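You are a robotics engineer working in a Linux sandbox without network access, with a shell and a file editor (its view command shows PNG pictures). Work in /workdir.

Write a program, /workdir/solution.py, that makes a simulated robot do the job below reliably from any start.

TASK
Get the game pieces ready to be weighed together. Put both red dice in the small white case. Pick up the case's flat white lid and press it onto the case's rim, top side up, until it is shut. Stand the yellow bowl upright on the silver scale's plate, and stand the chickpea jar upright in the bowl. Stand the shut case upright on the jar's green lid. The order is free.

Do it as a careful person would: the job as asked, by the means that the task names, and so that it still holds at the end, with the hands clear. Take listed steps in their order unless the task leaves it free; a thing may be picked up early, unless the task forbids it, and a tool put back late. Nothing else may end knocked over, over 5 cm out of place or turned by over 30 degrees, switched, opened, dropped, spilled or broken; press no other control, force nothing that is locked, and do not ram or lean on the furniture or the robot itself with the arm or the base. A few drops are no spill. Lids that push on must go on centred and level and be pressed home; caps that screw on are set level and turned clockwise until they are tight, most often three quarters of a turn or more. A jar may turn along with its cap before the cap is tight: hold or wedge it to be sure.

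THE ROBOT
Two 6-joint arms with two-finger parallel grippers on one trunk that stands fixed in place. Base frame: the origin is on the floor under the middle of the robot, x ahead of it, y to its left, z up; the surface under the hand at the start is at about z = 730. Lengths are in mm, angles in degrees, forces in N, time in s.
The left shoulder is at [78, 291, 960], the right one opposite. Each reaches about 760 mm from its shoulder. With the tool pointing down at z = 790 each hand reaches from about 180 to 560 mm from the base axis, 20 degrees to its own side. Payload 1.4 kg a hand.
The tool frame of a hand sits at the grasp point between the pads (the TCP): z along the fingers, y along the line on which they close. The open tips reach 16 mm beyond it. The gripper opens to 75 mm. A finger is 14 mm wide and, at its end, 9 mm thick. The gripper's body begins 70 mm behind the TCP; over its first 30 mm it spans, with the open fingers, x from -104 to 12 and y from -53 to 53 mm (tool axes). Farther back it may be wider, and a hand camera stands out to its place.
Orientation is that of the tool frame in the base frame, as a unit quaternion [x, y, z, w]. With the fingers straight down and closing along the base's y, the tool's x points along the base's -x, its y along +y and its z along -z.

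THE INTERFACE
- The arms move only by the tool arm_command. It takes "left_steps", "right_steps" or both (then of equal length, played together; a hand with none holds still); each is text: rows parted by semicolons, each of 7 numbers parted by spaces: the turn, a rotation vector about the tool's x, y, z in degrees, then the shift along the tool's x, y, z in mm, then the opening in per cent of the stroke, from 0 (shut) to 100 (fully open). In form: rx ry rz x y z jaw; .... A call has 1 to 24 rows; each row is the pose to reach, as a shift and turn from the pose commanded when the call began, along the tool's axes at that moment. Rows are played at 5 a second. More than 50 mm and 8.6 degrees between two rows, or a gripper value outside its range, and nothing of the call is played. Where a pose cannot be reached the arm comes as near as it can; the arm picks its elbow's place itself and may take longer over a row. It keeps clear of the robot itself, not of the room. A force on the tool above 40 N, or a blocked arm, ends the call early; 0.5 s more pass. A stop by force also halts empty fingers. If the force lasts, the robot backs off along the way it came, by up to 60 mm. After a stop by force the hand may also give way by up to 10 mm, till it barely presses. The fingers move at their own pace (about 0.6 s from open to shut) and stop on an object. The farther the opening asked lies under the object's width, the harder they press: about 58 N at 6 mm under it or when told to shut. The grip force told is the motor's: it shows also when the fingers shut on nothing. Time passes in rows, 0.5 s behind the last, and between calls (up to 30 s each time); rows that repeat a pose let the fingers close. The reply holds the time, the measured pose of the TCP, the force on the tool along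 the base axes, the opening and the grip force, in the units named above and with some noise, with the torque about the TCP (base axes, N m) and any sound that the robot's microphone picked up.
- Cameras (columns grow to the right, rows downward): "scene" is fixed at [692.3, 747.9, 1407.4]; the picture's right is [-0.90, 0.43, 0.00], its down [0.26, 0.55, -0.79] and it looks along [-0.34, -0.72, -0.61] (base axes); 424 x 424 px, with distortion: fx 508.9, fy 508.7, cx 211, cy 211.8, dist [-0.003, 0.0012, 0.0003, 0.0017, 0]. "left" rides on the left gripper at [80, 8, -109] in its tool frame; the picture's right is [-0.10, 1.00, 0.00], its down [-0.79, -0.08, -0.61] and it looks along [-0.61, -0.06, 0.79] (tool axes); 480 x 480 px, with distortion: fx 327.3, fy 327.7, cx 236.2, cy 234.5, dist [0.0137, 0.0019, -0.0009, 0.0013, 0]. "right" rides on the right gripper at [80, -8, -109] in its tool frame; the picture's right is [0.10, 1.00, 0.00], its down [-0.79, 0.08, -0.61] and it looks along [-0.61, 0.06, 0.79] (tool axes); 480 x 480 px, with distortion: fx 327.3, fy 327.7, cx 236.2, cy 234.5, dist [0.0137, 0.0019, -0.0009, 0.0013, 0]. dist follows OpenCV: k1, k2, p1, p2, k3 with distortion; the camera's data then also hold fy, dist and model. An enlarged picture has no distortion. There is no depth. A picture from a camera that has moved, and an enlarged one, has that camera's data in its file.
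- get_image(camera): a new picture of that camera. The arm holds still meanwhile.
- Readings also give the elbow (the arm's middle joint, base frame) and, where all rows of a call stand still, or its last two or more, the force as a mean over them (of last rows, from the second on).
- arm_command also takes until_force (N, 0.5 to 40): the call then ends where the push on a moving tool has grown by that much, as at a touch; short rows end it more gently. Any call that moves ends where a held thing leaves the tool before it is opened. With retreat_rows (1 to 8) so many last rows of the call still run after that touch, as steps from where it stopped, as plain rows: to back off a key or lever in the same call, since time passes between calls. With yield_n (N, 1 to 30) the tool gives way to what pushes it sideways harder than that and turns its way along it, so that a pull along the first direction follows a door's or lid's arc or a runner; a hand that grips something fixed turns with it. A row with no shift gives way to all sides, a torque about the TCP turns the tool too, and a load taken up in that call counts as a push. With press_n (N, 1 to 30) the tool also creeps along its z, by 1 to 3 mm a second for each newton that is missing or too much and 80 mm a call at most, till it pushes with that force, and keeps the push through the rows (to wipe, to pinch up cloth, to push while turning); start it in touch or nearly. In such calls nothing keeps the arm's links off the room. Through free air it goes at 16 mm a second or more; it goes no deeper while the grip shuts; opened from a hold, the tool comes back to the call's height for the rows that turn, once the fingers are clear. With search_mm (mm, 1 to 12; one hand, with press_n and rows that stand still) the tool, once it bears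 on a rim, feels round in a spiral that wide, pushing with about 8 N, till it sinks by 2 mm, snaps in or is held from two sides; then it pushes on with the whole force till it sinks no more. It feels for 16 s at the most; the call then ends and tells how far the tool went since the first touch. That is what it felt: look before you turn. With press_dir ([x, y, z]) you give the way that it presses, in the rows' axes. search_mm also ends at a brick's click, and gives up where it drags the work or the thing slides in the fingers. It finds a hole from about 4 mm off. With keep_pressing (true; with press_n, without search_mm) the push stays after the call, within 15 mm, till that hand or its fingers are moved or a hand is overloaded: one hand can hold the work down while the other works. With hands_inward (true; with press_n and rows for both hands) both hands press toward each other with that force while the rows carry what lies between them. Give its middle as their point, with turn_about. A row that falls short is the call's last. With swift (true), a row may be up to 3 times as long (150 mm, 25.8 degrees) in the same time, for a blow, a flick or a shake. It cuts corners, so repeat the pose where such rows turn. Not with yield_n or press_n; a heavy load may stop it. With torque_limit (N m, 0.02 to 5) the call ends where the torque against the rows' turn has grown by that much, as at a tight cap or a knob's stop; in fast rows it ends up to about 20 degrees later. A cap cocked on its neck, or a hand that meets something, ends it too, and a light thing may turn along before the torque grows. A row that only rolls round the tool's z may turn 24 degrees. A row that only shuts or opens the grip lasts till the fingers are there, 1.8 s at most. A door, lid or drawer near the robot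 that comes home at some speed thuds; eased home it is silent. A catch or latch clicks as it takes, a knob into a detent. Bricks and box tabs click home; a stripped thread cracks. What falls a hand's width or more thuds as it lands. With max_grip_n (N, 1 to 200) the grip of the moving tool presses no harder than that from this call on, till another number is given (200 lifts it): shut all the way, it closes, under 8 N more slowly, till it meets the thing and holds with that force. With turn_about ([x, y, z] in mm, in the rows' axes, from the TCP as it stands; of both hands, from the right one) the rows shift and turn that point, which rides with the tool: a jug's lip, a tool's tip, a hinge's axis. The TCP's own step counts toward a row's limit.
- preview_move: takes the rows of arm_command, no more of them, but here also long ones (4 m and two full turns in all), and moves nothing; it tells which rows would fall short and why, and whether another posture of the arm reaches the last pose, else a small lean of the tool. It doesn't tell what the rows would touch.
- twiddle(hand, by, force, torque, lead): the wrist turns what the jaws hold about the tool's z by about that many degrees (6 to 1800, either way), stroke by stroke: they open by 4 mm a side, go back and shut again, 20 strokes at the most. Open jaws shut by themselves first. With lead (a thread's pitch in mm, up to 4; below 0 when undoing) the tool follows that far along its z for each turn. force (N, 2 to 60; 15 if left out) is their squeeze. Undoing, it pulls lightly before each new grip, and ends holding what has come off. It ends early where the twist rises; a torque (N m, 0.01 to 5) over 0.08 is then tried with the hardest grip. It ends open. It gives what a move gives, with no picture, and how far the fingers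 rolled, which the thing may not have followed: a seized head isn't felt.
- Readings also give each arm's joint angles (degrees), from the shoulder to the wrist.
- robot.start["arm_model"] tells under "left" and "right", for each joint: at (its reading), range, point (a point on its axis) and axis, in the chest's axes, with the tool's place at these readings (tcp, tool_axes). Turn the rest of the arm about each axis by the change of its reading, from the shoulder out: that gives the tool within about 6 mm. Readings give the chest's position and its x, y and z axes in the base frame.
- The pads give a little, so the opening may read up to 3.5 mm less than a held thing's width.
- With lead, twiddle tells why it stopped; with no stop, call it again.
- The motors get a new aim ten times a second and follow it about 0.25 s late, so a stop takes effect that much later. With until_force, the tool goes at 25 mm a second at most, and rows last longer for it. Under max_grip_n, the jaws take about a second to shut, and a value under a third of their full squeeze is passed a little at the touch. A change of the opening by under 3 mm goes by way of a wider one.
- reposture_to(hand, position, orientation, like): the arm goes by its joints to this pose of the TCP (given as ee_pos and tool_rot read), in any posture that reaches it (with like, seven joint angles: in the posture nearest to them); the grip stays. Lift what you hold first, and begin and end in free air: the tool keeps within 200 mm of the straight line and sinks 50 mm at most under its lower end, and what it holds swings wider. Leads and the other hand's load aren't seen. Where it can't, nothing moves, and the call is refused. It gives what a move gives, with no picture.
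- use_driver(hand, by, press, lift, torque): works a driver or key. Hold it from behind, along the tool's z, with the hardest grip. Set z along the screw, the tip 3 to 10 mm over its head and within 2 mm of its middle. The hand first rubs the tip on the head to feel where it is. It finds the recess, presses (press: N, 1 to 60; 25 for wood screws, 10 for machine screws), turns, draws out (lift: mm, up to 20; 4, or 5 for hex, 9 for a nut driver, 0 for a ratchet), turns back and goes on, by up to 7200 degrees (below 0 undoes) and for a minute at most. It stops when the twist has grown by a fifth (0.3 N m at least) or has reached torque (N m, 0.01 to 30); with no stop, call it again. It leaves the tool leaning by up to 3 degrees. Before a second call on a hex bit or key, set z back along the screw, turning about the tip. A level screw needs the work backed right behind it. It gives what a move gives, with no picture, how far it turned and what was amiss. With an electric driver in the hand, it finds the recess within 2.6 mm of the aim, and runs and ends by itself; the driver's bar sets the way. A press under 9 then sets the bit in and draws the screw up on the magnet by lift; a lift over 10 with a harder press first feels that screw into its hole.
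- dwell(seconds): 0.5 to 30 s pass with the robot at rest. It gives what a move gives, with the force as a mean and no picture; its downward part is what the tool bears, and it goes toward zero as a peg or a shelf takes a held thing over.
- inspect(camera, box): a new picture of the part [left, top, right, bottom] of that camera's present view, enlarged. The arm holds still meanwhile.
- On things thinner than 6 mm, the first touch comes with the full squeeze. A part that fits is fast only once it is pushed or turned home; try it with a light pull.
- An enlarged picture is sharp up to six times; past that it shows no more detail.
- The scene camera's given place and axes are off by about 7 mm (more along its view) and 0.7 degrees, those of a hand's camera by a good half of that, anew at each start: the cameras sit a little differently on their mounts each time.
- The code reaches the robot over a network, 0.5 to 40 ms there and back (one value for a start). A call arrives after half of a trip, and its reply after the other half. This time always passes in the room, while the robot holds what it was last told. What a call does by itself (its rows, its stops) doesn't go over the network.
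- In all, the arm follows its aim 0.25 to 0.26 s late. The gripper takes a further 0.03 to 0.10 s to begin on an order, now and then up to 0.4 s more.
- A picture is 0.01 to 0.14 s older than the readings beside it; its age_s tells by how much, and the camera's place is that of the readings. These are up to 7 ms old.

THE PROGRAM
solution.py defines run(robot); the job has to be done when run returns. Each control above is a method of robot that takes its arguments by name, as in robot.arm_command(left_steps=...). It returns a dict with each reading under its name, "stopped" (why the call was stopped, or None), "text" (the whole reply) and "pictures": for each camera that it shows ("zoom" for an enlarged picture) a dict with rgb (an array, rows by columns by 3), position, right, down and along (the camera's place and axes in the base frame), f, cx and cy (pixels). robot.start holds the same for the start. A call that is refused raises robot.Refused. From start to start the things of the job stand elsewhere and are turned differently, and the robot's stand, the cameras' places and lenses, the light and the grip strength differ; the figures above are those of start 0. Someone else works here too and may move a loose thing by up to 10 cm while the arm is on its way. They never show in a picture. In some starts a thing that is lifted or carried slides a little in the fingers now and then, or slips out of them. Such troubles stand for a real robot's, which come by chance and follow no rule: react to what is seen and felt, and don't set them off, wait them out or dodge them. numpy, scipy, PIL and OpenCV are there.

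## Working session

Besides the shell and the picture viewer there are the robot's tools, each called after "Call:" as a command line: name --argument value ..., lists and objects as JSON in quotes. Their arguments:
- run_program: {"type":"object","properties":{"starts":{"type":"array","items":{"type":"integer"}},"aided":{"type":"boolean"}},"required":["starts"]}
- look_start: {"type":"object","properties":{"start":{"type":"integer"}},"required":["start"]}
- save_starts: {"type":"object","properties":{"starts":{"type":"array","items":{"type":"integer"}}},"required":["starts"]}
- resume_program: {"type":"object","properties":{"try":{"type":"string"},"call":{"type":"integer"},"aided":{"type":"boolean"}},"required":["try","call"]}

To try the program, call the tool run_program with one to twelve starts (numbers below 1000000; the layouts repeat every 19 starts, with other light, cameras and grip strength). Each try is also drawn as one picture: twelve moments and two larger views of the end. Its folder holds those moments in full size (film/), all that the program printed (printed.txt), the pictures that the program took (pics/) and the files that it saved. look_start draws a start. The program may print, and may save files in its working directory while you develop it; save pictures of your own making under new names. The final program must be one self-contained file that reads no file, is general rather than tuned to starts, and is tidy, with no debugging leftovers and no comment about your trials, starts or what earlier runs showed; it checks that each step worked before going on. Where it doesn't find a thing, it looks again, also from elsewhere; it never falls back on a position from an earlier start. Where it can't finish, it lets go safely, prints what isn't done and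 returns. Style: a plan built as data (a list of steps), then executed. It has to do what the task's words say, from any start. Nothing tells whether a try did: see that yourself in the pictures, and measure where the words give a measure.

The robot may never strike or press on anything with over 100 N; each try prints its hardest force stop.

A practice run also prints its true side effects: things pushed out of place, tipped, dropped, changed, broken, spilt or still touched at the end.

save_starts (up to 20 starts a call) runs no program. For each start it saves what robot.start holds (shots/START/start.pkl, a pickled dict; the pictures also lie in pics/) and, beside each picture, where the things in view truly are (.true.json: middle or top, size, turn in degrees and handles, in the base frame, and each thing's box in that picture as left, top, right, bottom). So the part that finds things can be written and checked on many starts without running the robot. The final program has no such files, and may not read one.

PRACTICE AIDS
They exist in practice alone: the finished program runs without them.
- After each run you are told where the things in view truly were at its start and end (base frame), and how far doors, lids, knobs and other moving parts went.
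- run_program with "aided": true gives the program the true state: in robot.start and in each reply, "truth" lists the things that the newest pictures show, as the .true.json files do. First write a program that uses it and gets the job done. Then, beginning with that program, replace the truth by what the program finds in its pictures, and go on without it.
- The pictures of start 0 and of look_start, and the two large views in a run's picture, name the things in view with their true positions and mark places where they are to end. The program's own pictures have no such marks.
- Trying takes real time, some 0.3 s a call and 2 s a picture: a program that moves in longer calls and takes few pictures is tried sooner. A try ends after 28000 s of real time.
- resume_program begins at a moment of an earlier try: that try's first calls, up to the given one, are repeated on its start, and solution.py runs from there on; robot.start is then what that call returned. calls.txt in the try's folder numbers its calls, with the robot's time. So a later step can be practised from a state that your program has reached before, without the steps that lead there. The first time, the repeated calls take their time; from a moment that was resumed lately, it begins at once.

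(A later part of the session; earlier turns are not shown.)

```bash
cd /workdir; ls; wc -l src/*.py dev/*.py; cat src/10_geometry.py src/20_shapes.py
```

```text
dev
pics
runs
shots
solution.py
src
start0
tab.py
  120 src/10_geometry.py
   76 src/20_shapes.py
  237 src/30_vision.py
   83 src/40_chain.py
  197 src/50_belief.py
   33 dev/bundle.py
   55 dev/bundle2.py
   28 dev/cal.py
   22 dev/cal2.py
   34 dev/chain.py
   13 dev/err.py
   33 dev/fitcam.py
   22 dev/kin.py
   30 dev/lib.py
   21 dev/rec.py
  143 dev/vis0.py
 1147 total
"""Put two dice in a case, shut it, and stack bowl, jar and case on a kitchen scale.

Lengths are in mm and angles in degrees; a pose is a 4 x 4 matrix in the base frame.
"""
from collections import namedtuple

import cv2
import numpy as np
from scipy.spatial import ConvexHull
from scipy.spatial.transform import Rotation

# ---------------------------------------------------------------- geometry

UP = np.array([0.0, 0.0, 1.0])
SIDES = {"left": 1, "right": -1}
TABLE = 730.0


def pose(rotation=None, place=(0, 0, 0)):
    result = np.eye(4)
    if rotation is not None:
        result[:3, :3] = rotation
    result[:3, 3] = place
    return result


def inverse(frame):
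    return pose(frame[:3, :3].T, -frame[:3, :3].T @ frame[:3, 3])


def apply(frame, points):
    return np.asarray(points, float) @ frame[:3, :3].T + frame[:3, 3]


def turn(vector):
    return cv2.Rodrigues(np.radians(np.asarray(vector, float)))[0]


def unturn(rotation):
    return np.degrees(Rotation.from_matrix(rotation).as_rotvec())


def nudged(frame, twist):
    """The frame shifted by twist[:3] and turned about its origin by twist[3:]."""
    return pose(turn(twist[3:]) @ frame[:3, :3], frame[:3, 3] + twist[:3])


def shifted(frame, shift):
    return pose(frame[:3, :3], frame[:3, 3] + shift)


def twist_between(start, end):
    return np.r_[end[:3, 3] - start[:3, 3], unturn(end[:3, :3] @ start[:3, :3].T)]


def lever(arm):
    """Carries a small twist from a point to another that lies `arm` away."""
    x, y, z = np.radians(arm)
    result = np.eye(6)
    result[:3, 3:] = [[0, z, -y], [-z, 0, x], [y, -x, 0]]
    return result


def both(rotation):
    return np.kron(np.eye(2), rotation)


def upright(place, yaw):
    return pose(turn(UP * yaw), place)


def heading(vector):
    return np.degrees(np.arctan2(vector[1], vector[0]))


def tilt(frame):
    return np.degrees(np.arccos(np.clip(frame[2, 2], -1, 1)))


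def norm(vector):
    return float(np.linalg.norm(vector))


def tool_pose(place, azimuth, pitch):
    """Fingers closing level, pointing along `azimuth` and `pitch` below the horizon."""
    return pose(turn(UP * azimuth) @ turn([0, 90 + pitch, 0]), place)


def ring(a, b, radius, z, x=0.0, y=0.0, steps=7):
    """A level rectangle with half sides a and b and rounded corners."""
    angle = np.radians((np.arange(4)[:, None] * 90 + np.linspace(0, 90, steps)).ravel())
    sx, sy = np.repeat([1, -1, -1, 1], steps), np.repeat([1, 1, -1, -1], steps)
    return np.c_[x + sx * (a - radius) + radius * np.cos(angle),
                 y + sy * (b - radius) + radius * np.sin(angle), np.full(4 * steps, float(z))]


def circle(radius, z, x=0.0, y=0.0, steps=48):
    angle = np.arange(steps) * 2 * np.pi / steps
    return np.c_[x + radius * np.cos(angle), y + radius * np.sin(angle), np.full(steps, float(z))]


def box(xs, ys, zs):
    return np.array([[x, y, z] for x in xs for y in ys for z in zs], float)


def planes_of(*points):
    return np.unique(ConvexHull(np.vstack(points)).equations.round(4), axis=0)


def screened(planes, eye, points, shrink):
    """Which points a convex body, shrunk by some mm, hides from the eye."""
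    near = planes[:, :3] @ eye + planes[:, 3] + shrink
    far = points @ planes[:, :3].T + planes[:, 3] + shrink
    with np.errstate(divide="ignore", invalid="ignore"):
        cut = near / (near - far)
    enters = np.where(near > 0, np.where(far < 0, cut, 2), 0).max(1)
    leaves = np.where((near <= 0) & (far > 0), cut, 1).min(1)
    return enters < leaves


# ---------------------------------------------------------------- shapes

# An edge to look for. kind: "solid" is the outline of the points' hull, "face" a loop on an
# upward face, "brow" the near half of such a loop and "line" an open line. sign: 1 where the
# colour is stronger inside, -1 where it is weaker, 0 where it may be either, 2 for a groove.
Edge = namedtuple("Edge", "kind points colour sign")
Shape = namedtuple("Shape", "edges hulls radius height period")

CASE_HEIGHT, LID_HEIGHT, JAR_HEIGHT, BOWL_HEIGHT, SCALE_HEIGHT = 71.0, 9.5, 111.0, 56.0, 18.0
LID_SEAT = 65.0          # height of a shut lid's lower edge over the case's foot
BOWL_RADIUS, BOWL_FLOOR = 69.4, 4.0
PLATE_MIDDLE = np.array([0.0, 17.5, SCALE_HEIGHT])


def lid_edges(z):
    skirt = np.vstack([ring(27.1, 19.0, 10.4, z), ring(27.6, 19.5, 10.9, z + 1),
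                       ring(27.6, 19.5, 10.9, z + 8), ring(27.3, 19.2, 10.4, z + 9.2)])
    return [Edge("solid", skirt, "grey", 0),
            Edge("brow", ring(27.6, 19.35, 10.4, z + LID_HEIGHT), "grey", 1),
            Edge("face", ring(20.35, 14.4, 8.3, z + 9.1), "grey", 2)]


def make_shapes():
    body = np.vstack([ring(22.1, 15.2, 8.2, 0), ring(23.1, 16.2, 9.2, 2), ring(23.1, 16.2, 9.2, 68)])
    collar = np.vstack([ring(24, 17, 9.5, 64.5), ring(24, 17, 9.5, CASE_HEIGHT - 0.3)])
    lid, shut = lid_edges(0), lid_edges(LID_SEAT)
    plate = np.vstack([ring(85, 110, 20, 10.2), ring(85, 110, 20, 17), ring(84.3, 109.4, 19, 18)])
    bowl = np.vstack([circle(r, z, steps=72) for r, z in
                      ((BOWL_RADIUS, BOWL_HEIGHT), (64.5, 40), (59.9, 25), (45, 12), (28, 0))])
    cap = np.vstack([circle(27.5, 92.5), circle(28.6, 96), circle(28.6, 110), circle(28.2, JAR_HEIGHT)])
    glass = np.vstack([circle(30.8, 0), circle(33.8, 4), circle(33.8, 78)])
    die = np.vstack([box([-1, 1], [-1, 1], [-1, 1]) * (5.6 + 2.4 * axis) for axis in np.eye(3)]) + 8 * UP
    return {
        "case": Shape([Edge("face", ring(22, 15.45, 8.5, CASE_HEIGHT), "grey", -1),
                       Edge("brow", ring(23.7, 16.9, 9.5, CASE_HEIGHT), "grey", 1),
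                       Edge("solid", body, "grey", 0)],
                      [planes_of(body), planes_of(collar)], 27, CASE_HEIGHT, 180),
        "lid": Shape(lid, [planes_of(lid[0].points)], 32, LID_HEIGHT, 180),
        "shut case": Shape(shut + [Edge("solid", body, "grey", 0)],
                           [planes_of(body), planes_of(shut[0].points)], 32, LID_SEAT + LID_HEIGHT, 180),
        "scale": Shape([Edge("solid", plate, "grey", 0),
                        Edge("face", ring(30.1, 12.1, 0.5, 18, -0.8, -85.7, 2), "green", 1),
                        Edge("face", circle(9.3, 20, 55.1, -86, 24), "grey", -1)],
                       [planes_of(plate)], 132, SCALE_HEIGHT, 360),
        "bowl": Shape([Edge("solid", bowl, "yellow", 1)], [planes_of(bowl[::3])], 70, BOWL_HEIGHT, 0),
        "jar": Shape([Edge("solid", cap, "green", 1), Edge("brow", circle(28.2, JAR_HEIGHT), "grey", 1),
                      Edge("solid", glass, "grey", 0)],
                     [planes_of(cap[::2]), planes_of(glass[::2])], 34, JAR_HEIGHT, 0),
        "die": Shape([Edge("solid", die, "red", 1)], [planes_of(die)], 11, 16, 90),
    }


SHAPES = make_shapes()

# The gripper in tool axes; a finger's y is counted from its pad.
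FINGER_INNER = np.array([[-36, 0, -26], [-27, 0, -12], [-17, 0, 3], [-5, 0, 16], [3, 0, 17]], float)
FINGER_OUTER = np.array([[6, 2.2, 17], [6, 4, 6], [6, 7, -11], [6, 11, -23], [6, 17, -38]], float)
FINGER = [np.array([[7, 0, 17], [7, 3, 17], [-6, 0, 17], [-6, 3, 17], [7, 0, -11], [7, 7, -11],
                    [-27, 0, -11], [-27, 5, -11]], float),
          np.array([[7, 0, -11], [7, 7, -11], [-27, 0, -11], [-27, 5, -11], [8, 0, -62], [8, 26, -62],
                    [-60, 0, -62], [-60, 10, -62]], float)]
PALM = box([-104, 13], [-56, 56], [-104, -63])
WRIST = box([-80, -10], [-35, 35], [-275, -104])
HAND_CAMERA = box([62, 102], [-26, 26], [-135, -92])
FINGER_HULLS = {sign: [planes_of(part * [1, sign, 1]) for part in FINGER] for sign in (-1, 1)}
PALM_HULL, WRIST_HULL, CAMERA_HULL = planes_of(PALM), planes_of(WRIST), planes_of(HAND_CAMERA)
LINK_HULL = planes_of(box([-38, 38], [-38, 38], [-30, 295]))


def open_fingers(opening):
    """The outlines of both fingers as their own camera sees them, dark on a lighter ground."""
    line = np.vstack([FINGER_INNER, FINGER_OUTER]) + [0, opening / 2, 0]
    return Shape([Edge("line", line, "grey", -1), Edge("line", (line * [1, -1, 1])[::-1], "grey", -1)],
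                 [], 50, 0, 0)
```

```bash
cd /workdir; cat src/30_vision.py src/40_chain.py
```

```text
# ---------------------------------------------------------------- edges in pictures

# Points along one edge: on the thing, in the picture, and the outward normal there.
Trace = namedtuple("Trace", "edge points pixels normals")
Screen = namedtuple("Screen", "frame planes shrink")
Fit = namedtuple("Fit", "frame information quality count")


class Picture:
    def __init__(self, camera, data):
        self.camera, self.rgb, self.size = camera, data["rgb"], data["rgb"].shape[0]
        self.focus = np.array([data["f"], data.get("fy", data["f"])])
        self.centre = np.array([data["cx"], data["cy"]])
        self.lens = np.array(data.get("dist", np.zeros(5)))
        axes = np.column_stack([data["right"], data["down"], data["along"]])
        self.given = pose(Rotation.from_matrix(axes).as_matrix(), data["position"])
        self.cache = {}

    def project(self, points):
        flat = points[..., :2] / np.maximum(points[..., 2:], 5)
        if self.lens.any():
            k1, k2, p1, p2 = self.lens[:4]
            x, y = flat[..., 0], flat[..., 1]
            r = np.minimum(x * x + y * y, 2)
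            gain = 1 + k1 * r + k2 * r * r
            flat = np.stack([x * gain + 2 * p1 * x * y + p2 * (r + 2 * x * x),
                             y * gain + p1 * (r + 2 * y * y) + 2 * p2 * x * y], -1)
        return flat * self.focus + self.centre

    def rays(self, pixels):
        flat = (np.asarray(pixels, float) - self.centre) / self.focus
        return np.concatenate([flat, np.ones_like(flat[..., :1])], -1)

    def channel(self, colour, blur=0.8):
        if (colour, blur) not in self.cache:
            r, g, b = cv2.split(cv2.GaussianBlur(self.rgb.astype(np.float32), (0, 0), blur))
            total = r + g + b + 40
            if colour == "grey":
                image = np.sqrt(total / 100)
            else:
                excess = {"red": r - np.maximum(g, b), "yellow": np.minimum(r, g) - b,
                          "green": g - (r + b) / 2}[colour]
                image = 2 * excess / total
            self.cache[colour, blur] = image
        return self.cache[colour, blur]

    def slopes(self, colour, blur):
        """The colour's gradient, softly limited to length one, as two flat arrays."""
        if (colour, blur, "slopes") not in self.cache:
            image = self.channel(colour, blur)
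            x, y = (cv2.Sobel(image, cv2.CV_32F, a, 1 - a) * (blur / 4) for a in (1, 0))
            size = np.hypot(x, y) + (0.025 if colour == "grey" else 0.06)
            x, y = x / size, y / size
            for part in (x, y):
                part[[0, -1]] = part[:, [0, -1]] = 0
            self.cache[colour, blur, "slopes"] = x.ravel(), y.ravel()
        return self.cache[colour, blur, "slopes"]

    def agreement(self, trace, pixels, blur):
        """How well the gradient at these pixels suits the trace's edge, from -1 to 1."""
        x, y = self.slopes(trace.edge.colour, blur)
        whole = np.clip(np.rint(pixels).astype(np.int32), 0, self.size - 1)
        at = whole[..., 1] * self.size + whole[..., 0]
        x, y, (nx, ny) = x[at], y[at], trace.normals.T.astype(np.float32)
        across = x * nx + y * ny
        across = -trace.edge.sign * across if abs(trace.edge.sign) == 1 else np.abs(across)
        return across - np.abs(x * ny - y * nx)

    def offsets(self, trace, reach, blur):
        """How far along each normal the nearest clear edge lies, and its weight."""
        span = int(np.ceil(reach)) + 1
        steps = np.arange(-span - 3, span + 4, dtype=float)
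        along = trace.normals[:, ::-1] * [1, -1]
        grid = trace.pixels[:, None] + steps[:, None] * trace.normals[:, None]
        image, value = self.channel(trace.edge.colour, blur), 0
        for side in (-1.5, 0, 1.5):
            where = (grid + side * along[:, None]).astype(np.float32)
            value = value + cv2.remap(image, where, None, cv2.INTER_LINEAR,
                                      borderMode=cv2.BORDER_REPLICATE) / 3
        if trace.edge.sign == 2:
            step = (value[:, :-6] + value[:, 6:]) / 2 - value[:, 3:-3]
        else:
            step = value[:, 2:-4] - value[:, 4:-2]
            step = step * trace.edge.sign if trace.edge.sign else np.abs(step)
        steps, middle = steps[4:-4], step[:, 1:-1]
        peak = (middle >= step[:, :-2]) & (middle > step[:, 2:]) & (middle > 0.011)
        merit = np.where(peak, np.sqrt(np.abs(middle)) * np.exp(-0.8 * (steps / reach) ** 2), 0)
        rows, best = np.arange(len(merit)), merit.argmax(1)
        before, top, after = (step[rows, best + k] for k in range(3))
        found = merit.max(1) > 0
        fine = np.where(found, 0.5 * (before - after) / np.minimum(before - 2 * top + after, -1e-9), 0)
        return steps[best] + fine, np.where(found, np.abs(top) / (np.abs(top) + 0.03), 0)


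def traces_of(picture, shape, frame, screens=(), count=90, border=4):
    """The visible edges of a shape at a pose in the camera's axes, and their share of all."""
    eye, traces, total = inverse(frame)[:3, 3], [], 0
    screens = [(inverse(s.frame)[:3, 3], inverse(s.frame) @ frame, s) for s in screens]
    for edge in shape.edges:
        corners = edge.points
        seen = apply(frame, corners)
        level = edge.kind in ("face", "brow")
        if seen[:, 2].min() < 15 or level and eye[2] - corners[0, 2] < 0.15 * norm(eye - corners[0]):
            continue
        flat = picture.project(seen)
        a = cv2.convexHull(flat.astype(np.float32), returnPoints=False).ravel() \
            if edge.kind == "solid" else np.arange(len(corners))
        b = np.roll(a, -1)
        outward = np.sign((flat[a, 0] * flat[b, 1] - flat[b, 0] * flat[a, 1]).sum())
        if edge.kind == "line":
            a, b = a[:-1], b[:-1]
        run = flat[b] - flat[a]
        length = np.hypot(*run.T) + 1e-9
        ends = np.r_[0, np.cumsum(length)]
        number = int(np.clip(ends[-1] / 2.5, 8, count))
        spots = (np.arange(number) + 0.5) * ends[-1] / number
        piece = np.searchsorted(ends, spots) - 1
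        part = ((spots - ends[piece]) / length[piece])[:, None]
        a, b = a[piece], b[piece]
        points = corners[a] * (1 - part) + corners[b] * part
        pixels = picture.project(apply(frame, points))
        normals = outward * run[piece][:, ::-1] * [1, -1] / length[piece][:, None]
        keep = np.ones(number, bool)
        if edge.kind == "brow":
            side = (corners[b] - corners[a])[:, [1, 0]] * [1, -1]
            keep = (side * (eye - points)[:, :2]).sum(1) > 0.2 * norm(eye) * np.hypot(*side.T)
        elif edge.kind == "solid" and len(shape.hulls) > 1:
            beyond = points + 0.5 * (points - eye) * (edge.colour == "grey")
            for planes in shape.hulls:
                keep &= ~screened(planes, eye, beyond, 0.4)
        total += keep.sum()
        keep &= ((pixels > border) & (pixels < picture.size - 1 - border)).all(1)
        for screen_eye, into, screen in screens:
            if keep.any():
                keep &= ~screened(screen.planes, screen_eye, apply(into, points), screen.shrink)
        if keep.any():
            traces.append(Trace(edge, points[keep], pixels[keep], normals[keep]))
    return traces, sum(len(t.points) for t in traces) / max(total, 1)


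def shift_scores(picture, traces, shifts, blur):
    """The traces' mean agreement with the picture at each of some shifts."""
    traces = [t for t in traces if t.edge.sign != 2] or traces
    total = sum(picture.agreement(t, t.pixels + shifts[:, None], blur).sum(1) for t in traces)
    return total / sum(len(t.points) for t in traces)


def best_shift(picture, shape, frame, spread, screens):
    """Slides the outline over the part of the picture that `spread` allows; gives a twist."""
    middle = apply(frame, UP * shape.height / 2)
    depth, zoom = middle[2], picture.focus[0] / middle[2]
    moves = zoom * np.array([[1, 0, -middle[0] / depth], [0, 1, -middle[1] / depth]])
    moves = moves @ lever(middle - frame[:3, 3])[:3]
    window = moves @ spread @ moves.T + np.eye(2) * 0.5
    reach = np.minimum(3.5 * np.sqrt(np.diag(window)), 170)
    rest = spread - spread @ moves.T @ np.linalg.solve(window, moves @ spread)
    size = max(shape.radius, shape.height / 2) * zoom
    warp = size * np.sqrt(rest[2, 2] / depth ** 2 + np.radians(1) ** 2 * np.trace(rest[3:, 3:]) / 2)
    blur = min((1.0, 1.6, 2.5, 4.0), key=lambda b: abs(b - max(0.6 * warp, reach.max() / 40)))
    traces = traces_of(picture, shape, frame, screens, 36, -reach.max() / 2)[0]
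    if reach.max() < 3.5 or not traces:
        return np.zeros(6), reach.max()
    axes = [np.arange(-(r // blur), r // blur + 1) * blur for r in reach]
    shifts = np.stack(np.meshgrid(*axes), -1).reshape(-1, 2)
    strain = (shifts @ np.linalg.inv(window) * shifts).sum(1)
    shifts, strain = shifts[strain < 14], strain[strain < 14]
    shift = shifts[np.argmax(shift_scores(picture, traces, shifts, blur) - 0.008 * strain)]
    return spread @ moves.T @ np.linalg.solve(window, shift), min(max(2 * warp, 1.5 * blur), 18)


def fit_shape(picture, shape, frame, spread, screens=()):
    """Fits a shape to the picture's edges, from a pose in camera axes with covariance `spread`."""
    twist, reach = best_shift(picture, shape, frame, spread, screens)
    prior = np.linalg.inv(spread + np.eye(6) * 1e-4)
    zoom = picture.focus[0] / frame[2, 3]
    noise, finest = np.hypot(0.4, 0.2 * zoom), max(2.0, 0.8 * zoom)
    stages = [r for r in (18, 12, 8, 8, 5.5, 5.5, 4, 3) if finest < r <= max(reach * 1.3, 4)]
    for reach in stages + [finest] * 3:
        current = nudged(frame, twist)
        traces = traces_of(picture, shape, current, screens)[0]
        if not traces:
            return None
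        measured = [picture.offsets(t, reach, 0.8 if reach < 7 else 1.6) for t in traces]
        offset, weight = (np.concatenate(column) for column in zip(*measured))
        seen = apply(current, np.vstack([t.points for t in traces]))
        normal = np.vstack([t.normals for t in traces]) * picture.focus / seen[:, 2:]
        slope = np.c_[normal, -(normal * seen[:, :2]).sum(1) / seen[:, 2]]
        rows = np.c_[slope, np.radians(np.cross(seen - current[:3, 3], slope))]
        step = np.zeros(6)
        for _ in range(4):
            miss = offset - rows @ step
            trust = weight / (1 + (miss / (0.45 * reach)) ** 2) ** 2 / (3 * noise ** 2 + 0.1 * reach ** 2)
            information = rows.T @ (rows * trust[:, None])
            step = np.linalg.solve(information + prior, rows.T @ (trust * offset) - prior @ twist)
        twist = twist + step
    straight = np.concatenate([
        picture.agreement(t, t.pixels + t.normals * (o - 1.5 * (t.edge.sign == 2))[:, None], 1.0) > 0.03
        for t, (o, _) in zip(traces, measured)])
    good = (weight > 0) & straight & (np.abs(miss) < 0.55 * finest)
    free = np.linalg.solve(information + 1e-3 * prior, rows.T @ (trust * miss))
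    return Fit(nudged(frame, twist + free), information, good.mean(), int(good.sum()))


def candidates(picture, shape, camera, height, screens, number=4):
    """The likeliest upright poses of a shape on a level surface, anywhere in a picture."""
    view, found, cell = inverse(camera), [], 60

    def ground(pixel):
        ray = camera[:3, :3] @ picture.rays(pixel)
        return camera[:3, 3] + ray * (height - camera[2, 3]) / ray[2] if ray[2] < -0.15 else None

    for u in range(cell // 2, picture.size + cell // 2, cell):
        for v in range(cell // 2, picture.size + cell // 2, cell):
            place = ground([u, v])
            if place is None or not (0 < place[0] < 1050 and abs(place[1]) < 850):
                continue
            size = shape.radius * picture.focus[0] / apply(view, place)[2]
            blur = 1.0 if size < 20 else 1.6 if size < 35 else 2.5 if size < 60 else 4.0
            span = np.arange(-cell / 2, cell / 2, max(blur, 1.5))
            shifts = np.stack(np.meshgrid(span, span), -1).reshape(-1, 2)
            best = (0.0, None, 0)
            for yaw in np.arange(0, shape.period or 1, 15 if shape.period > 90 else 30):
                traces = traces_of(picture, shape, view @ upright(place, yaw), (), 28, -cell)[0]
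                if traces:
                    scores = shift_scores(picture, traces, shifts, blur)
                    best = max(best, (scores.max(), shifts[scores.argmax()], yaw), key=lambda b: b[0])
            place = None if best[1] is None else ground(best[1] + [u, v])
            if place is not None:
                found.append((best[0], upright(place, best[2])))
    fits, loose = [], both(view[:3, :3]) @ np.diag([5, 5, 0.1, 0.1, 0.1, 7])
    for _, frame in sorted(found, key=lambda f: -f[0])[:3 * number]:
        fit = fit_shape(picture, shape, view @ frame, loose @ loose.T, screens)
        if fit and traces_of(picture, shape, view @ frame, screens)[1] > 0.4:
            fits.append((fit.quality, frame))
    return [frame for quality, frame in sorted(fits, key=lambda f: -f[0])[:number] if quality > 0.35]


# ---------------------------------------------------------------- kinematics

MOVING = [0, 1, 3, 4, 5, 6]


def angle_about(axis, start, end):
    across = (axis[0] * (start[1] * end[2] - start[2] * end[1]) + axis[1] * (start[2] * end[0] - start[0] * end[2])
              + axis[2] * (start[0] * end[1] - start[1] * end[0]))
    return np.degrees(np.arctan2(across, start @ end - (start @ axis) * (end @ axis)))


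class Chain:
    """An arm's joints: a turntable, three parallel hinges, a side swing and a roll."""

    def __init__(self, start, side):
        model, chest = start["arm_model"][side], np.array(start["chest position"])
        self.home, self.range = np.array(model["at"])[MOVING], np.array(model["range"])[MOVING]
        self.points, axes = np.array(model["point"])[MOVING] + chest, np.array(model["axis"])[MOVING]
        self.axes = axes / np.linalg.norm(axes, axis=1)[:, None]
        self.tool = pose(Rotation.from_matrix(np.array(model["tool_axes"]).T).as_matrix(), model["tcp"] + chest)
        self.wrist = self.points[5] + self.axes[5] * ((self.points[4] - self.points[5]) @ self.axes[5])

    def forward(self, joints):
        """The tool's pose, and each joint's axis and a point on it."""
        rotation, shift, axes, points = np.eye(3), np.zeros(3), [], []
        for axis, point, angle in zip(self.axes, self.points, joints - self.home):
            axes.append(rotation @ axis)
            points.append(rotation @ point + shift)
            rotation = rotation @ turn(axis * angle)
            shift = points[-1] - rotation @ point
        return pose(rotation, shift) @ self.tool, np.array(axes), np.array(points)

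    def pose(self, joints):
        return self.forward(joints)[0]

    def jacobian(self, joints):
        tool, axes, points = self.forward(joints)
        return np.vstack([np.radians(np.cross(axes, tool[:3, 3] - points)).T, axes.T])

    def solve(self, tool):
        """The joints for a pose of the tool, or None where the arm is too short."""
        axes, points, motion = self.axes, self.points, tool @ inverse(self.tool)
        wrist = apply(motion, self.wrist)
        base = angle_about(axes[0], self.wrist - points[0], wrist - points[0])
        back = turn(-base * axes[0])
        wrist, rotation = points[0] + back @ (wrist - points[0]), back @ motion[:3, :3]
        pointing, ahead = rotation @ axes[5], np.cross(axes[1], axes[4])
        ahead = ahead * np.sign(ahead @ axes[5])
        sideways = np.clip(pointing @ axes[1], -1, 1)
        swung = ahead * np.sqrt(1 - sideways ** 2) + axes[1] * sideways
        swing, pitch = angle_about(axes[4], axes[5], swung), angle_about(axes[1], ahead, pointing)
        rest = (turn(pitch * axes[1]) @ turn(swing * axes[4])).T @ rotation
        roll = angle_about(axes[5], axes[4], rest @ axes[4])
        reach = wrist - turn(pitch * axes[1]) @ (self.wrist - points[3]) - points[1]
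        upper, lower = points[2] - points[1], points[3] - points[2]
        cosine = (reach @ reach - upper @ upper - lower @ lower) / (2 * norm(upper) * norm(lower))
        if abs(cosine) > 1:
            return None
        bent = angle_about(axes[1], upper, lower)
        elbow = np.sign(bent) * np.degrees(np.arccos(cosine)) - bent
        shoulder = angle_about(axes[1], upper + turn(elbow * axes[1]) @ lower, reach)
        joints = self.home + [base, shoulder, elbow, pitch - shoulder - elbow, swing, roll]
        middle = self.range.mean(1)
        return middle + (joints - middle + 180) % 360 - 180

    def room(self, joints):
        """Degrees left to the nearest end of a joint's range."""
        if joints is None:
            return -np.inf
        return min((joints - self.range[:, 0]).min(), (self.range[:, 1] - joints).min())

    def torques(self, joints, payload):
        """Gravity's torque on each joint in N m, from rough masses."""
        tool, axes, points = self.forward(joints)
        masses = [(2, points[2], 1.3), (3, points[3], 1.0), (5, points[5], 0.5),
                  (6, apply(tool, [-45, 0, -85]), 0.6), (6, tool[:3, 3], payload)]
        result = np.zeros(6)
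        for carriers, place, mass in masses:
            arms = place - points[:carriers]
            result[:carriers] += 0.0098 * mass * (arms[:, 0] * axes[:carriers, 1] - arms[:, 1] * axes[:carriers, 0])
        return result
```

```bash
cd /workdir; cat src/50_belief.py; cat dev/lib.py dev/rec.py dev/cal.py
```

```text
# ---------------------------------------------------------------- what is known, and how well

SCENE_DOUBT = [5, 5, 8, 0.5, 0.5, 0.5]
MOUNT_DOUBT = [2.5, 2.5, 3.5, 0.3, 0.3, 0.3]
JOINT_DOUBT = [1.5, 1.5, 1.5, 2.5, 2.0, 2.0]
SAG_DOUBT = [0.001, 0.1, 0.15, 0.5, 0.5, 0.5]
PLAY_DOUBT = np.array([0.3, 0.3, 0.3, 0.5, 0.5, 0.5])
STANDING = np.array([1, 1, 0.01, 0.01, 0.01, 1])


class Thing:
    """A thing's pose is in the base frame, or in the tool frame of the hand that holds it."""

    def __init__(self, name, shape):
        self.name, self.shape, self.frame, self.holder = name, SHAPES[shape], None, None


class Belief:
    """A Kalman filter over the cameras' mounts, the joints' reading errors and the things' poses."""

    def __init__(self, start, things):
        self.things = {name: Thing(name, shape) for name, shape in things.items()}
        self.chains = {side: Chain(start, side) for side in SIDES}
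        doubts = {"scene": SCENE_DOUBT, **{name: np.zeros(6) for name in things}}
        for side in SIDES:
            doubts.update({(side, "mount"): MOUNT_DOUBT, (side, "offset"): JOINT_DOUBT,
                           (side, "sag"): SAG_DOUBT, (side, "play"): PLAY_DOUBT})
        self.slots = {key: slice(6 * i, 6 * i + 6) for i, key in enumerate(doubts)}
        self.state = np.zeros(6 * len(doubts))
        self.spread = np.diag(np.concatenate(list(doubts.values())) ** 2.0)
        self.joints, self.places, self.openings = {}, {}, {}
        self.payloads = dict.fromkeys(SIDES, 0.0)
        self.read(start)
        self.scene = Picture("scene", start["pictures"]["scene"]).given
        self.mounts = {side: inverse(self.chains[side].pose(self.joints[side]))
                       @ Picture(side, start["pictures"][side]).given for side in SIDES}

    def read(self, reply):
        """Takes in a reply's readings; the joints' play is partly forgotten as they move."""
        for side, chain in self.chains.items():
            joints = np.array(reply[side + "_joint angles"])[MOVING]
            place = np.array(reply[side + "_ee_pos"])
            if side in self.joints:
                if norm(place - self.places[side]) < 0.3 and np.abs(joints - self.joints[side]).max() < 0.25:
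                    joints, place = self.joints[side], self.places[side]
                moved = np.abs(joints - self.joints[side])
                kept = np.exp(-(moved + 0.3 * moved.max()) / 25)
                slot = self.slots[side, "play"]
                self.state[slot] *= kept
                self.spread[slot] *= kept[:, None]
                self.spread[:, slot] *= kept
                self.spread[slot, slot] += np.diag(PLAY_DOUBT ** 2 * (1 - kept ** 2))
            self.joints[side], self.places[side] = joints, place
            self.openings[side] = reply[side + "_gripper_width"]

    def part(self, key):
        return self.state[self.slots[key]]

    def picker(self, key):
        result = np.zeros((6, len(self.state)))
        result[:, self.slots[key]] = np.eye(6)
        return result

    def joint_errors(self, side, joints):
        """The matrix that gives the true joint angles less the read ones from the state."""
        load = self.chains[side].torques(joints, self.payloads[side])
        return (self.picker((side, "offset")) + self.picker((side, "play"))
                + load[:, None] * self.picker((side, "sag")))

    def hand(self, side):
        """The true pose of a tool, and its twist per unit of the state; likewise the next two."""
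        chain, joints = self.chains[side], self.joints[side]
        errors = self.joint_errors(side, joints)
        true = joints + errors @ self.state
        frame = shifted(chain.pose(true), self.places[side] - chain.pose(joints)[:3, 3])
        return frame, chain.jacobian(true) @ errors

    def riding(self, side, local, key):
        hand, slope = self.hand(side)
        frame = hand @ nudged(local, self.part(key))
        return frame, lever(frame[:3, 3] - hand[:3, 3]) @ slope + both(hand[:3, :3]) @ self.picker(key)

    def camera(self, camera):
        if camera in SIDES:
            return self.riding(camera, self.mounts[camera], (camera, "mount"))
        frame = self.scene @ nudged(np.eye(4), self.part("scene"))
        return frame, both(self.scene[:3, :3]) @ self.picker("scene")

    def target(self, name):
        if name in SIDES:
            return self.hand(name)
        thing = self.things[name]
        if thing.holder:
            return self.riding(thing.holder, thing.frame, name)
        return nudged(thing.frame, self.part(name)), self.picker(name)

    def pose(self, name):
        return self.target(name)[0]

    def relation(self, origin, target):
        """One located frame in the axes of another, with its twist per unit of the state."""
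        (base, base_slope), (frame, slope) = origin, target
        slope = both(base[:3, :3].T) @ (slope - lever(frame[:3, 3] - base[:3, 3]) @ base_slope)
        return inverse(base) @ frame, slope

    def doubt(self, name, other):
        """The standard deviations of one pose against another."""
        slope = self.relation(self.target(other), self.target(name))[1]
        return np.sqrt(np.diag(slope @ self.spread @ slope.T))

    def put(self, name, frame, doubt, holder=None):
        """Starts afresh with a thing at a pose in the base frame."""
        thing, slot = self.things[name], self.slots[name]
        thing.holder, thing.frame = holder, inverse(self.pose(holder)) @ frame if holder else frame
        self.state[slot] = self.spread[slot] = self.spread[:, slot] = 0
        self.spread[slot, slot] = np.diag(np.square(doubt))

    def loosen(self, name, doubt):
        slot = self.slots[name]
        self.spread[slot, slot] += np.diag(np.square(doubt))

    def correct(self, relation, measured, information):
        """Takes in a measured pose; `relation` gives the expected one for the present state."""
        prior = self.state.copy()
        for _ in range(3):
            expected, slope = relation()
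            gain = self.spread @ slope.T @ np.linalg.solve(
                np.eye(6) + information @ slope @ self.spread @ slope.T, information)
            self.state = prior + gain @ (twist_between(expected, measured) + slope @ (self.state - prior))
        self.spread -= gain @ slope @ self.spread
        self.spread = (self.spread + self.spread.T) / 2

    def screens(self, camera, name):
        """Everything that may stand between a camera and the named thing, in camera axes."""
        view, result = inverse(self.camera(camera)[0]), []
        for other, thing in self.things.items():
            if other != name and thing.frame is not None:
                frame = view @ self.pose(other)
                if frame[2, 3] > -thing.shape.radius and not (other == "bowl" and self.in_bowl(name)):
                    result += [Screen(frame, planes, 1.0 if other == "scale" else -0.7) for planes in thing.shape.hulls]
        for side, chain in self.chains.items():
            hand, own = view @ self.pose(side), side == camera
            held = name in self.things and self.things[name].holder == side
            if name != side:
                result += [Screen(hand @ pose(None, [0, sign * self.openings[side] / 2, 0]), planes,
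                                  -1.0 if own or held else -4)
                           for sign, hulls in FINGER_HULLS.items() for planes in hulls]
            result.append(Screen(hand, PALM_HULL, -1 if own else -8))
            if not own:
                result += [Screen(hand, WRIST_HULL, -8), Screen(hand, CAMERA_HULL, -5)]
                _, axes, points = chain.forward(self.joints[side])
                for start, end in (points[1:3], points[2:4]):
                    along = (end - start) / norm(end - start)
                    link = pose(np.column_stack([np.cross(axes[1], along), axes[1], along]), start)
                    result.append(Screen(view @ link, LINK_HULL, -5))
        return result

    def in_bowl(self, name):
        return name == "jar" and self.things[name].frame is not None and \
            norm((self.pose(name) - self.pose("bowl"))[:2, 3]) < BOWL_RADIUS

    def sight(self, picture, name, least=0.55):
        """Looks for a thing, or a hand's fingers, where it is expected, and learns from the fit.

        True if it is there, False if it is not, None if too little of that place is in view.
        """
        def relation():
            return self.relation(self.camera(picture.camera), self.target(name))

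        shape = open_fingers(self.openings[name]) if name in SIDES else self.things[name].shape
        frame, slope = relation()
        if frame[2, 3] < 40:
            return None
        screens = self.screens(picture.camera, name)
        traces, share = traces_of(picture, shape, frame, screens, 30)
        if share < 0.35 or shape.radius * picture.focus[0] / frame[2, 3] < 4:
            return None
        floor = np.r_[np.array([0.15, 0.15, 0.4]) + frame[2, 3] * np.array([3e-4, 3e-4, 4e-3]),
                      np.full(3, 0.25 + 12 / shape.radius)]
        ray = frame[:3, 3] / norm(frame[:3, 3])
        aim = both(Rotation.align_vectors([ray], [UP])[0].as_matrix())
        floor = aim @ np.diag(floor ** 2) @ aim.T
        spread = slope @ self.spread @ slope.T + floor
        fit = fit_shape(picture, shape, frame, spread, screens)
        self.last = fit
        if fit is None or fit.count < 10 or fit.quality < least:
            return False if share > 0.6 else None
        information = np.linalg.solve(np.eye(6) + fit.information @ floor, fit.information)
        miss = twist_between(frame, fit.frame)
        strain = miss @ np.linalg.solve(np.eye(6) + information @ (spread - floor), information) @ miss
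        self.strain = strain
        if strain > 45:
            return False
        self.correct(relation, fit.frame, information)
        return True


import glob,sys,os
sys.path.insert(0,'/workdir/dev')
for f in sorted(glob.glob('/workdir/src/*.py')): exec(compile(open(f).read(),f,'exec'))
from rec import load,pic
import pickle
np.set_printoptions(precision=2,suppress=True,linewidth=170)
NAMES={'small case':'case','small case lid':'lid','bowl':'bowl','chickpea jar lid':'jar','dice':'die','kitchen scale pan':'scale'}
ALL={'bowl':'bowl','jar':'jar','scale':'scale','die 1':'die','die 2':'die','case':'case','lid':'lid'}
def truth_poses(truth):
    out={}
    for t in truth:
        if t['name'] in NAMES:
            n=NAMES[t['name']];p=np.array(t.get('centre',t.get('top')),float);R=turn([0,0,t['yaw']]);p[2]=730
            if n=='scale':p=p-R@[0,17.5,0]
            if n=='die':n='die 2' if 'die 1' in out else 'die 1'
            out[n]=pose(R,p)
    return out
def decoded(r): return {**r,'pictures':{c:pic(p) for c,p in r['pictures'].items()}}
def overlay(B,P,names=None):
    im=P.rgb[:,:,::-1].copy()
    for n in names or [n for n,t in B.things.items() if t.frame is not None]:
        sh=open_fingers(B.openings[n]) if n in SIDES else B.things[n].shape
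        fr=inverse(B.camera(P.camera)[0])@B.pose(n)
        for t in traces_of(P,sh,fr,B.screens(P.camera,n),60)[0]:
            for u in t.pixels: cv2.circle(im,(int(u[0]*16),int(u[1]*16)),10,(255,0,255),-1,cv2.LINE_AA,4)
    return im
def montage(ims,cols=4,size=400,path='/workdir/pics/m.png'):
    ims=[cv2.resize(i,(size,size),interpolation=cv2.INTER_AREA) for i in ims]
    while len(ims)%cols: ims.append(ims[0]*0)
    cv2.imwrite(path,np.vstack([np.hstack(ims[i:i+cols]) for i in range(0,len(ims),cols)]))
import pickle, cv2, numpy as np
class Rec:
    """Development wrapper that logs every call."""
    def __init__(s,robot):
        s._r=robot; s.start=robot.start; s.Refused=robot.Refused; s.f=open('log.pkl','wb'); s.note=None
        s._dump('start',{},robot.start)
    def _dump(s,name,k,r):
        r=dict(r); r['pictures']={c:{**p,'rgb':cv2.imencode('.png',p['rgb'])[1]} for c,p in r.get('pictures',{}).items()}
        pickle.dump((name,k,r,s.note),s.f); s.f.flush()
    def __getattr__(s,name):
        def call(**k):
            r=getattr(s._r,name)(**k); s._dump(name,k,r); return r
        return call
def load(path):
    out=[]
    with open(path+'/log.pkl','rb') as f:
        while True:
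            try: out.append(pickle.load(f))
            except (EOFError,pickle.UnpicklingError): return out
def pic(p):
    return {**p,'rgb':cv2.imdecode(p['rgb'],1)}
from lib import *
import time
out=[]
for s in sys.argv[1].split(','):
    t0=time.time()
    L=load(f'/workdir/runs/005_start{s}');st=decoded(L[0][2]);T=truth_poses(st['truth']);B=Belief(st,ALL)
    for n,f in T.items():B.put(n,f,STANDING*.4)
    for side in SIDES:
        c=B.chains[side];q=c.home+[10,20,-30,-40,10,50];assert np.abs(c.solve(c.pose(q))-q).max()<.1,(c.solve(c.pose(q)),q)
        print(side,'fingers',B.sight(Picture(side,st['pictures'][side]),side),B.last.quality,B.part((side,'mount')))
    ims=[];cam=None
    for name,k,r,note in L[1:]:
        if 'time' in r:B.read(r)
        if not r['pictures'] or 'camera' not in k:continue
        P=Picture(k['camera'],pic(list(r['pictures'].values())[0]));res=[]
        for n in ALL:
            ok=B.sight(P,n)
            if ok is not None:res.append(f"{n}:{'+' if ok else '-'}{B.last.quality if B.last else 0:.2f}/{B.strain:.0f}")
        if P.camera in SIDES and name=='get_image':
            side=P.camera;E=B.joint_errors(side,B.joints[side]);d=E@B.state;sd=np.sqrt(np.diag(E@B.spread@E.T))
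            out.append((s,side,B.joints[side],d,E@B.spread@E.T,B.chains[side].torques(B.joints[side],0)))
            if len(sys.argv)>2:print(side[0],B.joints[side].round(),d,' '.join(res))
            ims.append(overlay(B,P,list(ALL)+[side]))
        elif len(sys.argv)>2:print(P.camera,' '.join(res))
    for side in SIDES:print(s,side,'off',B.part((side,'offset')),'sag',B.part((side,'sag')),'mount',B.part((side,'mount')))
    print(time.time()-t0)
montage(ims[1::3][:8])
pickle.dump(out,open('/tmp/cal_%s.pkl'%sys.argv[1][0],'wb'))
```

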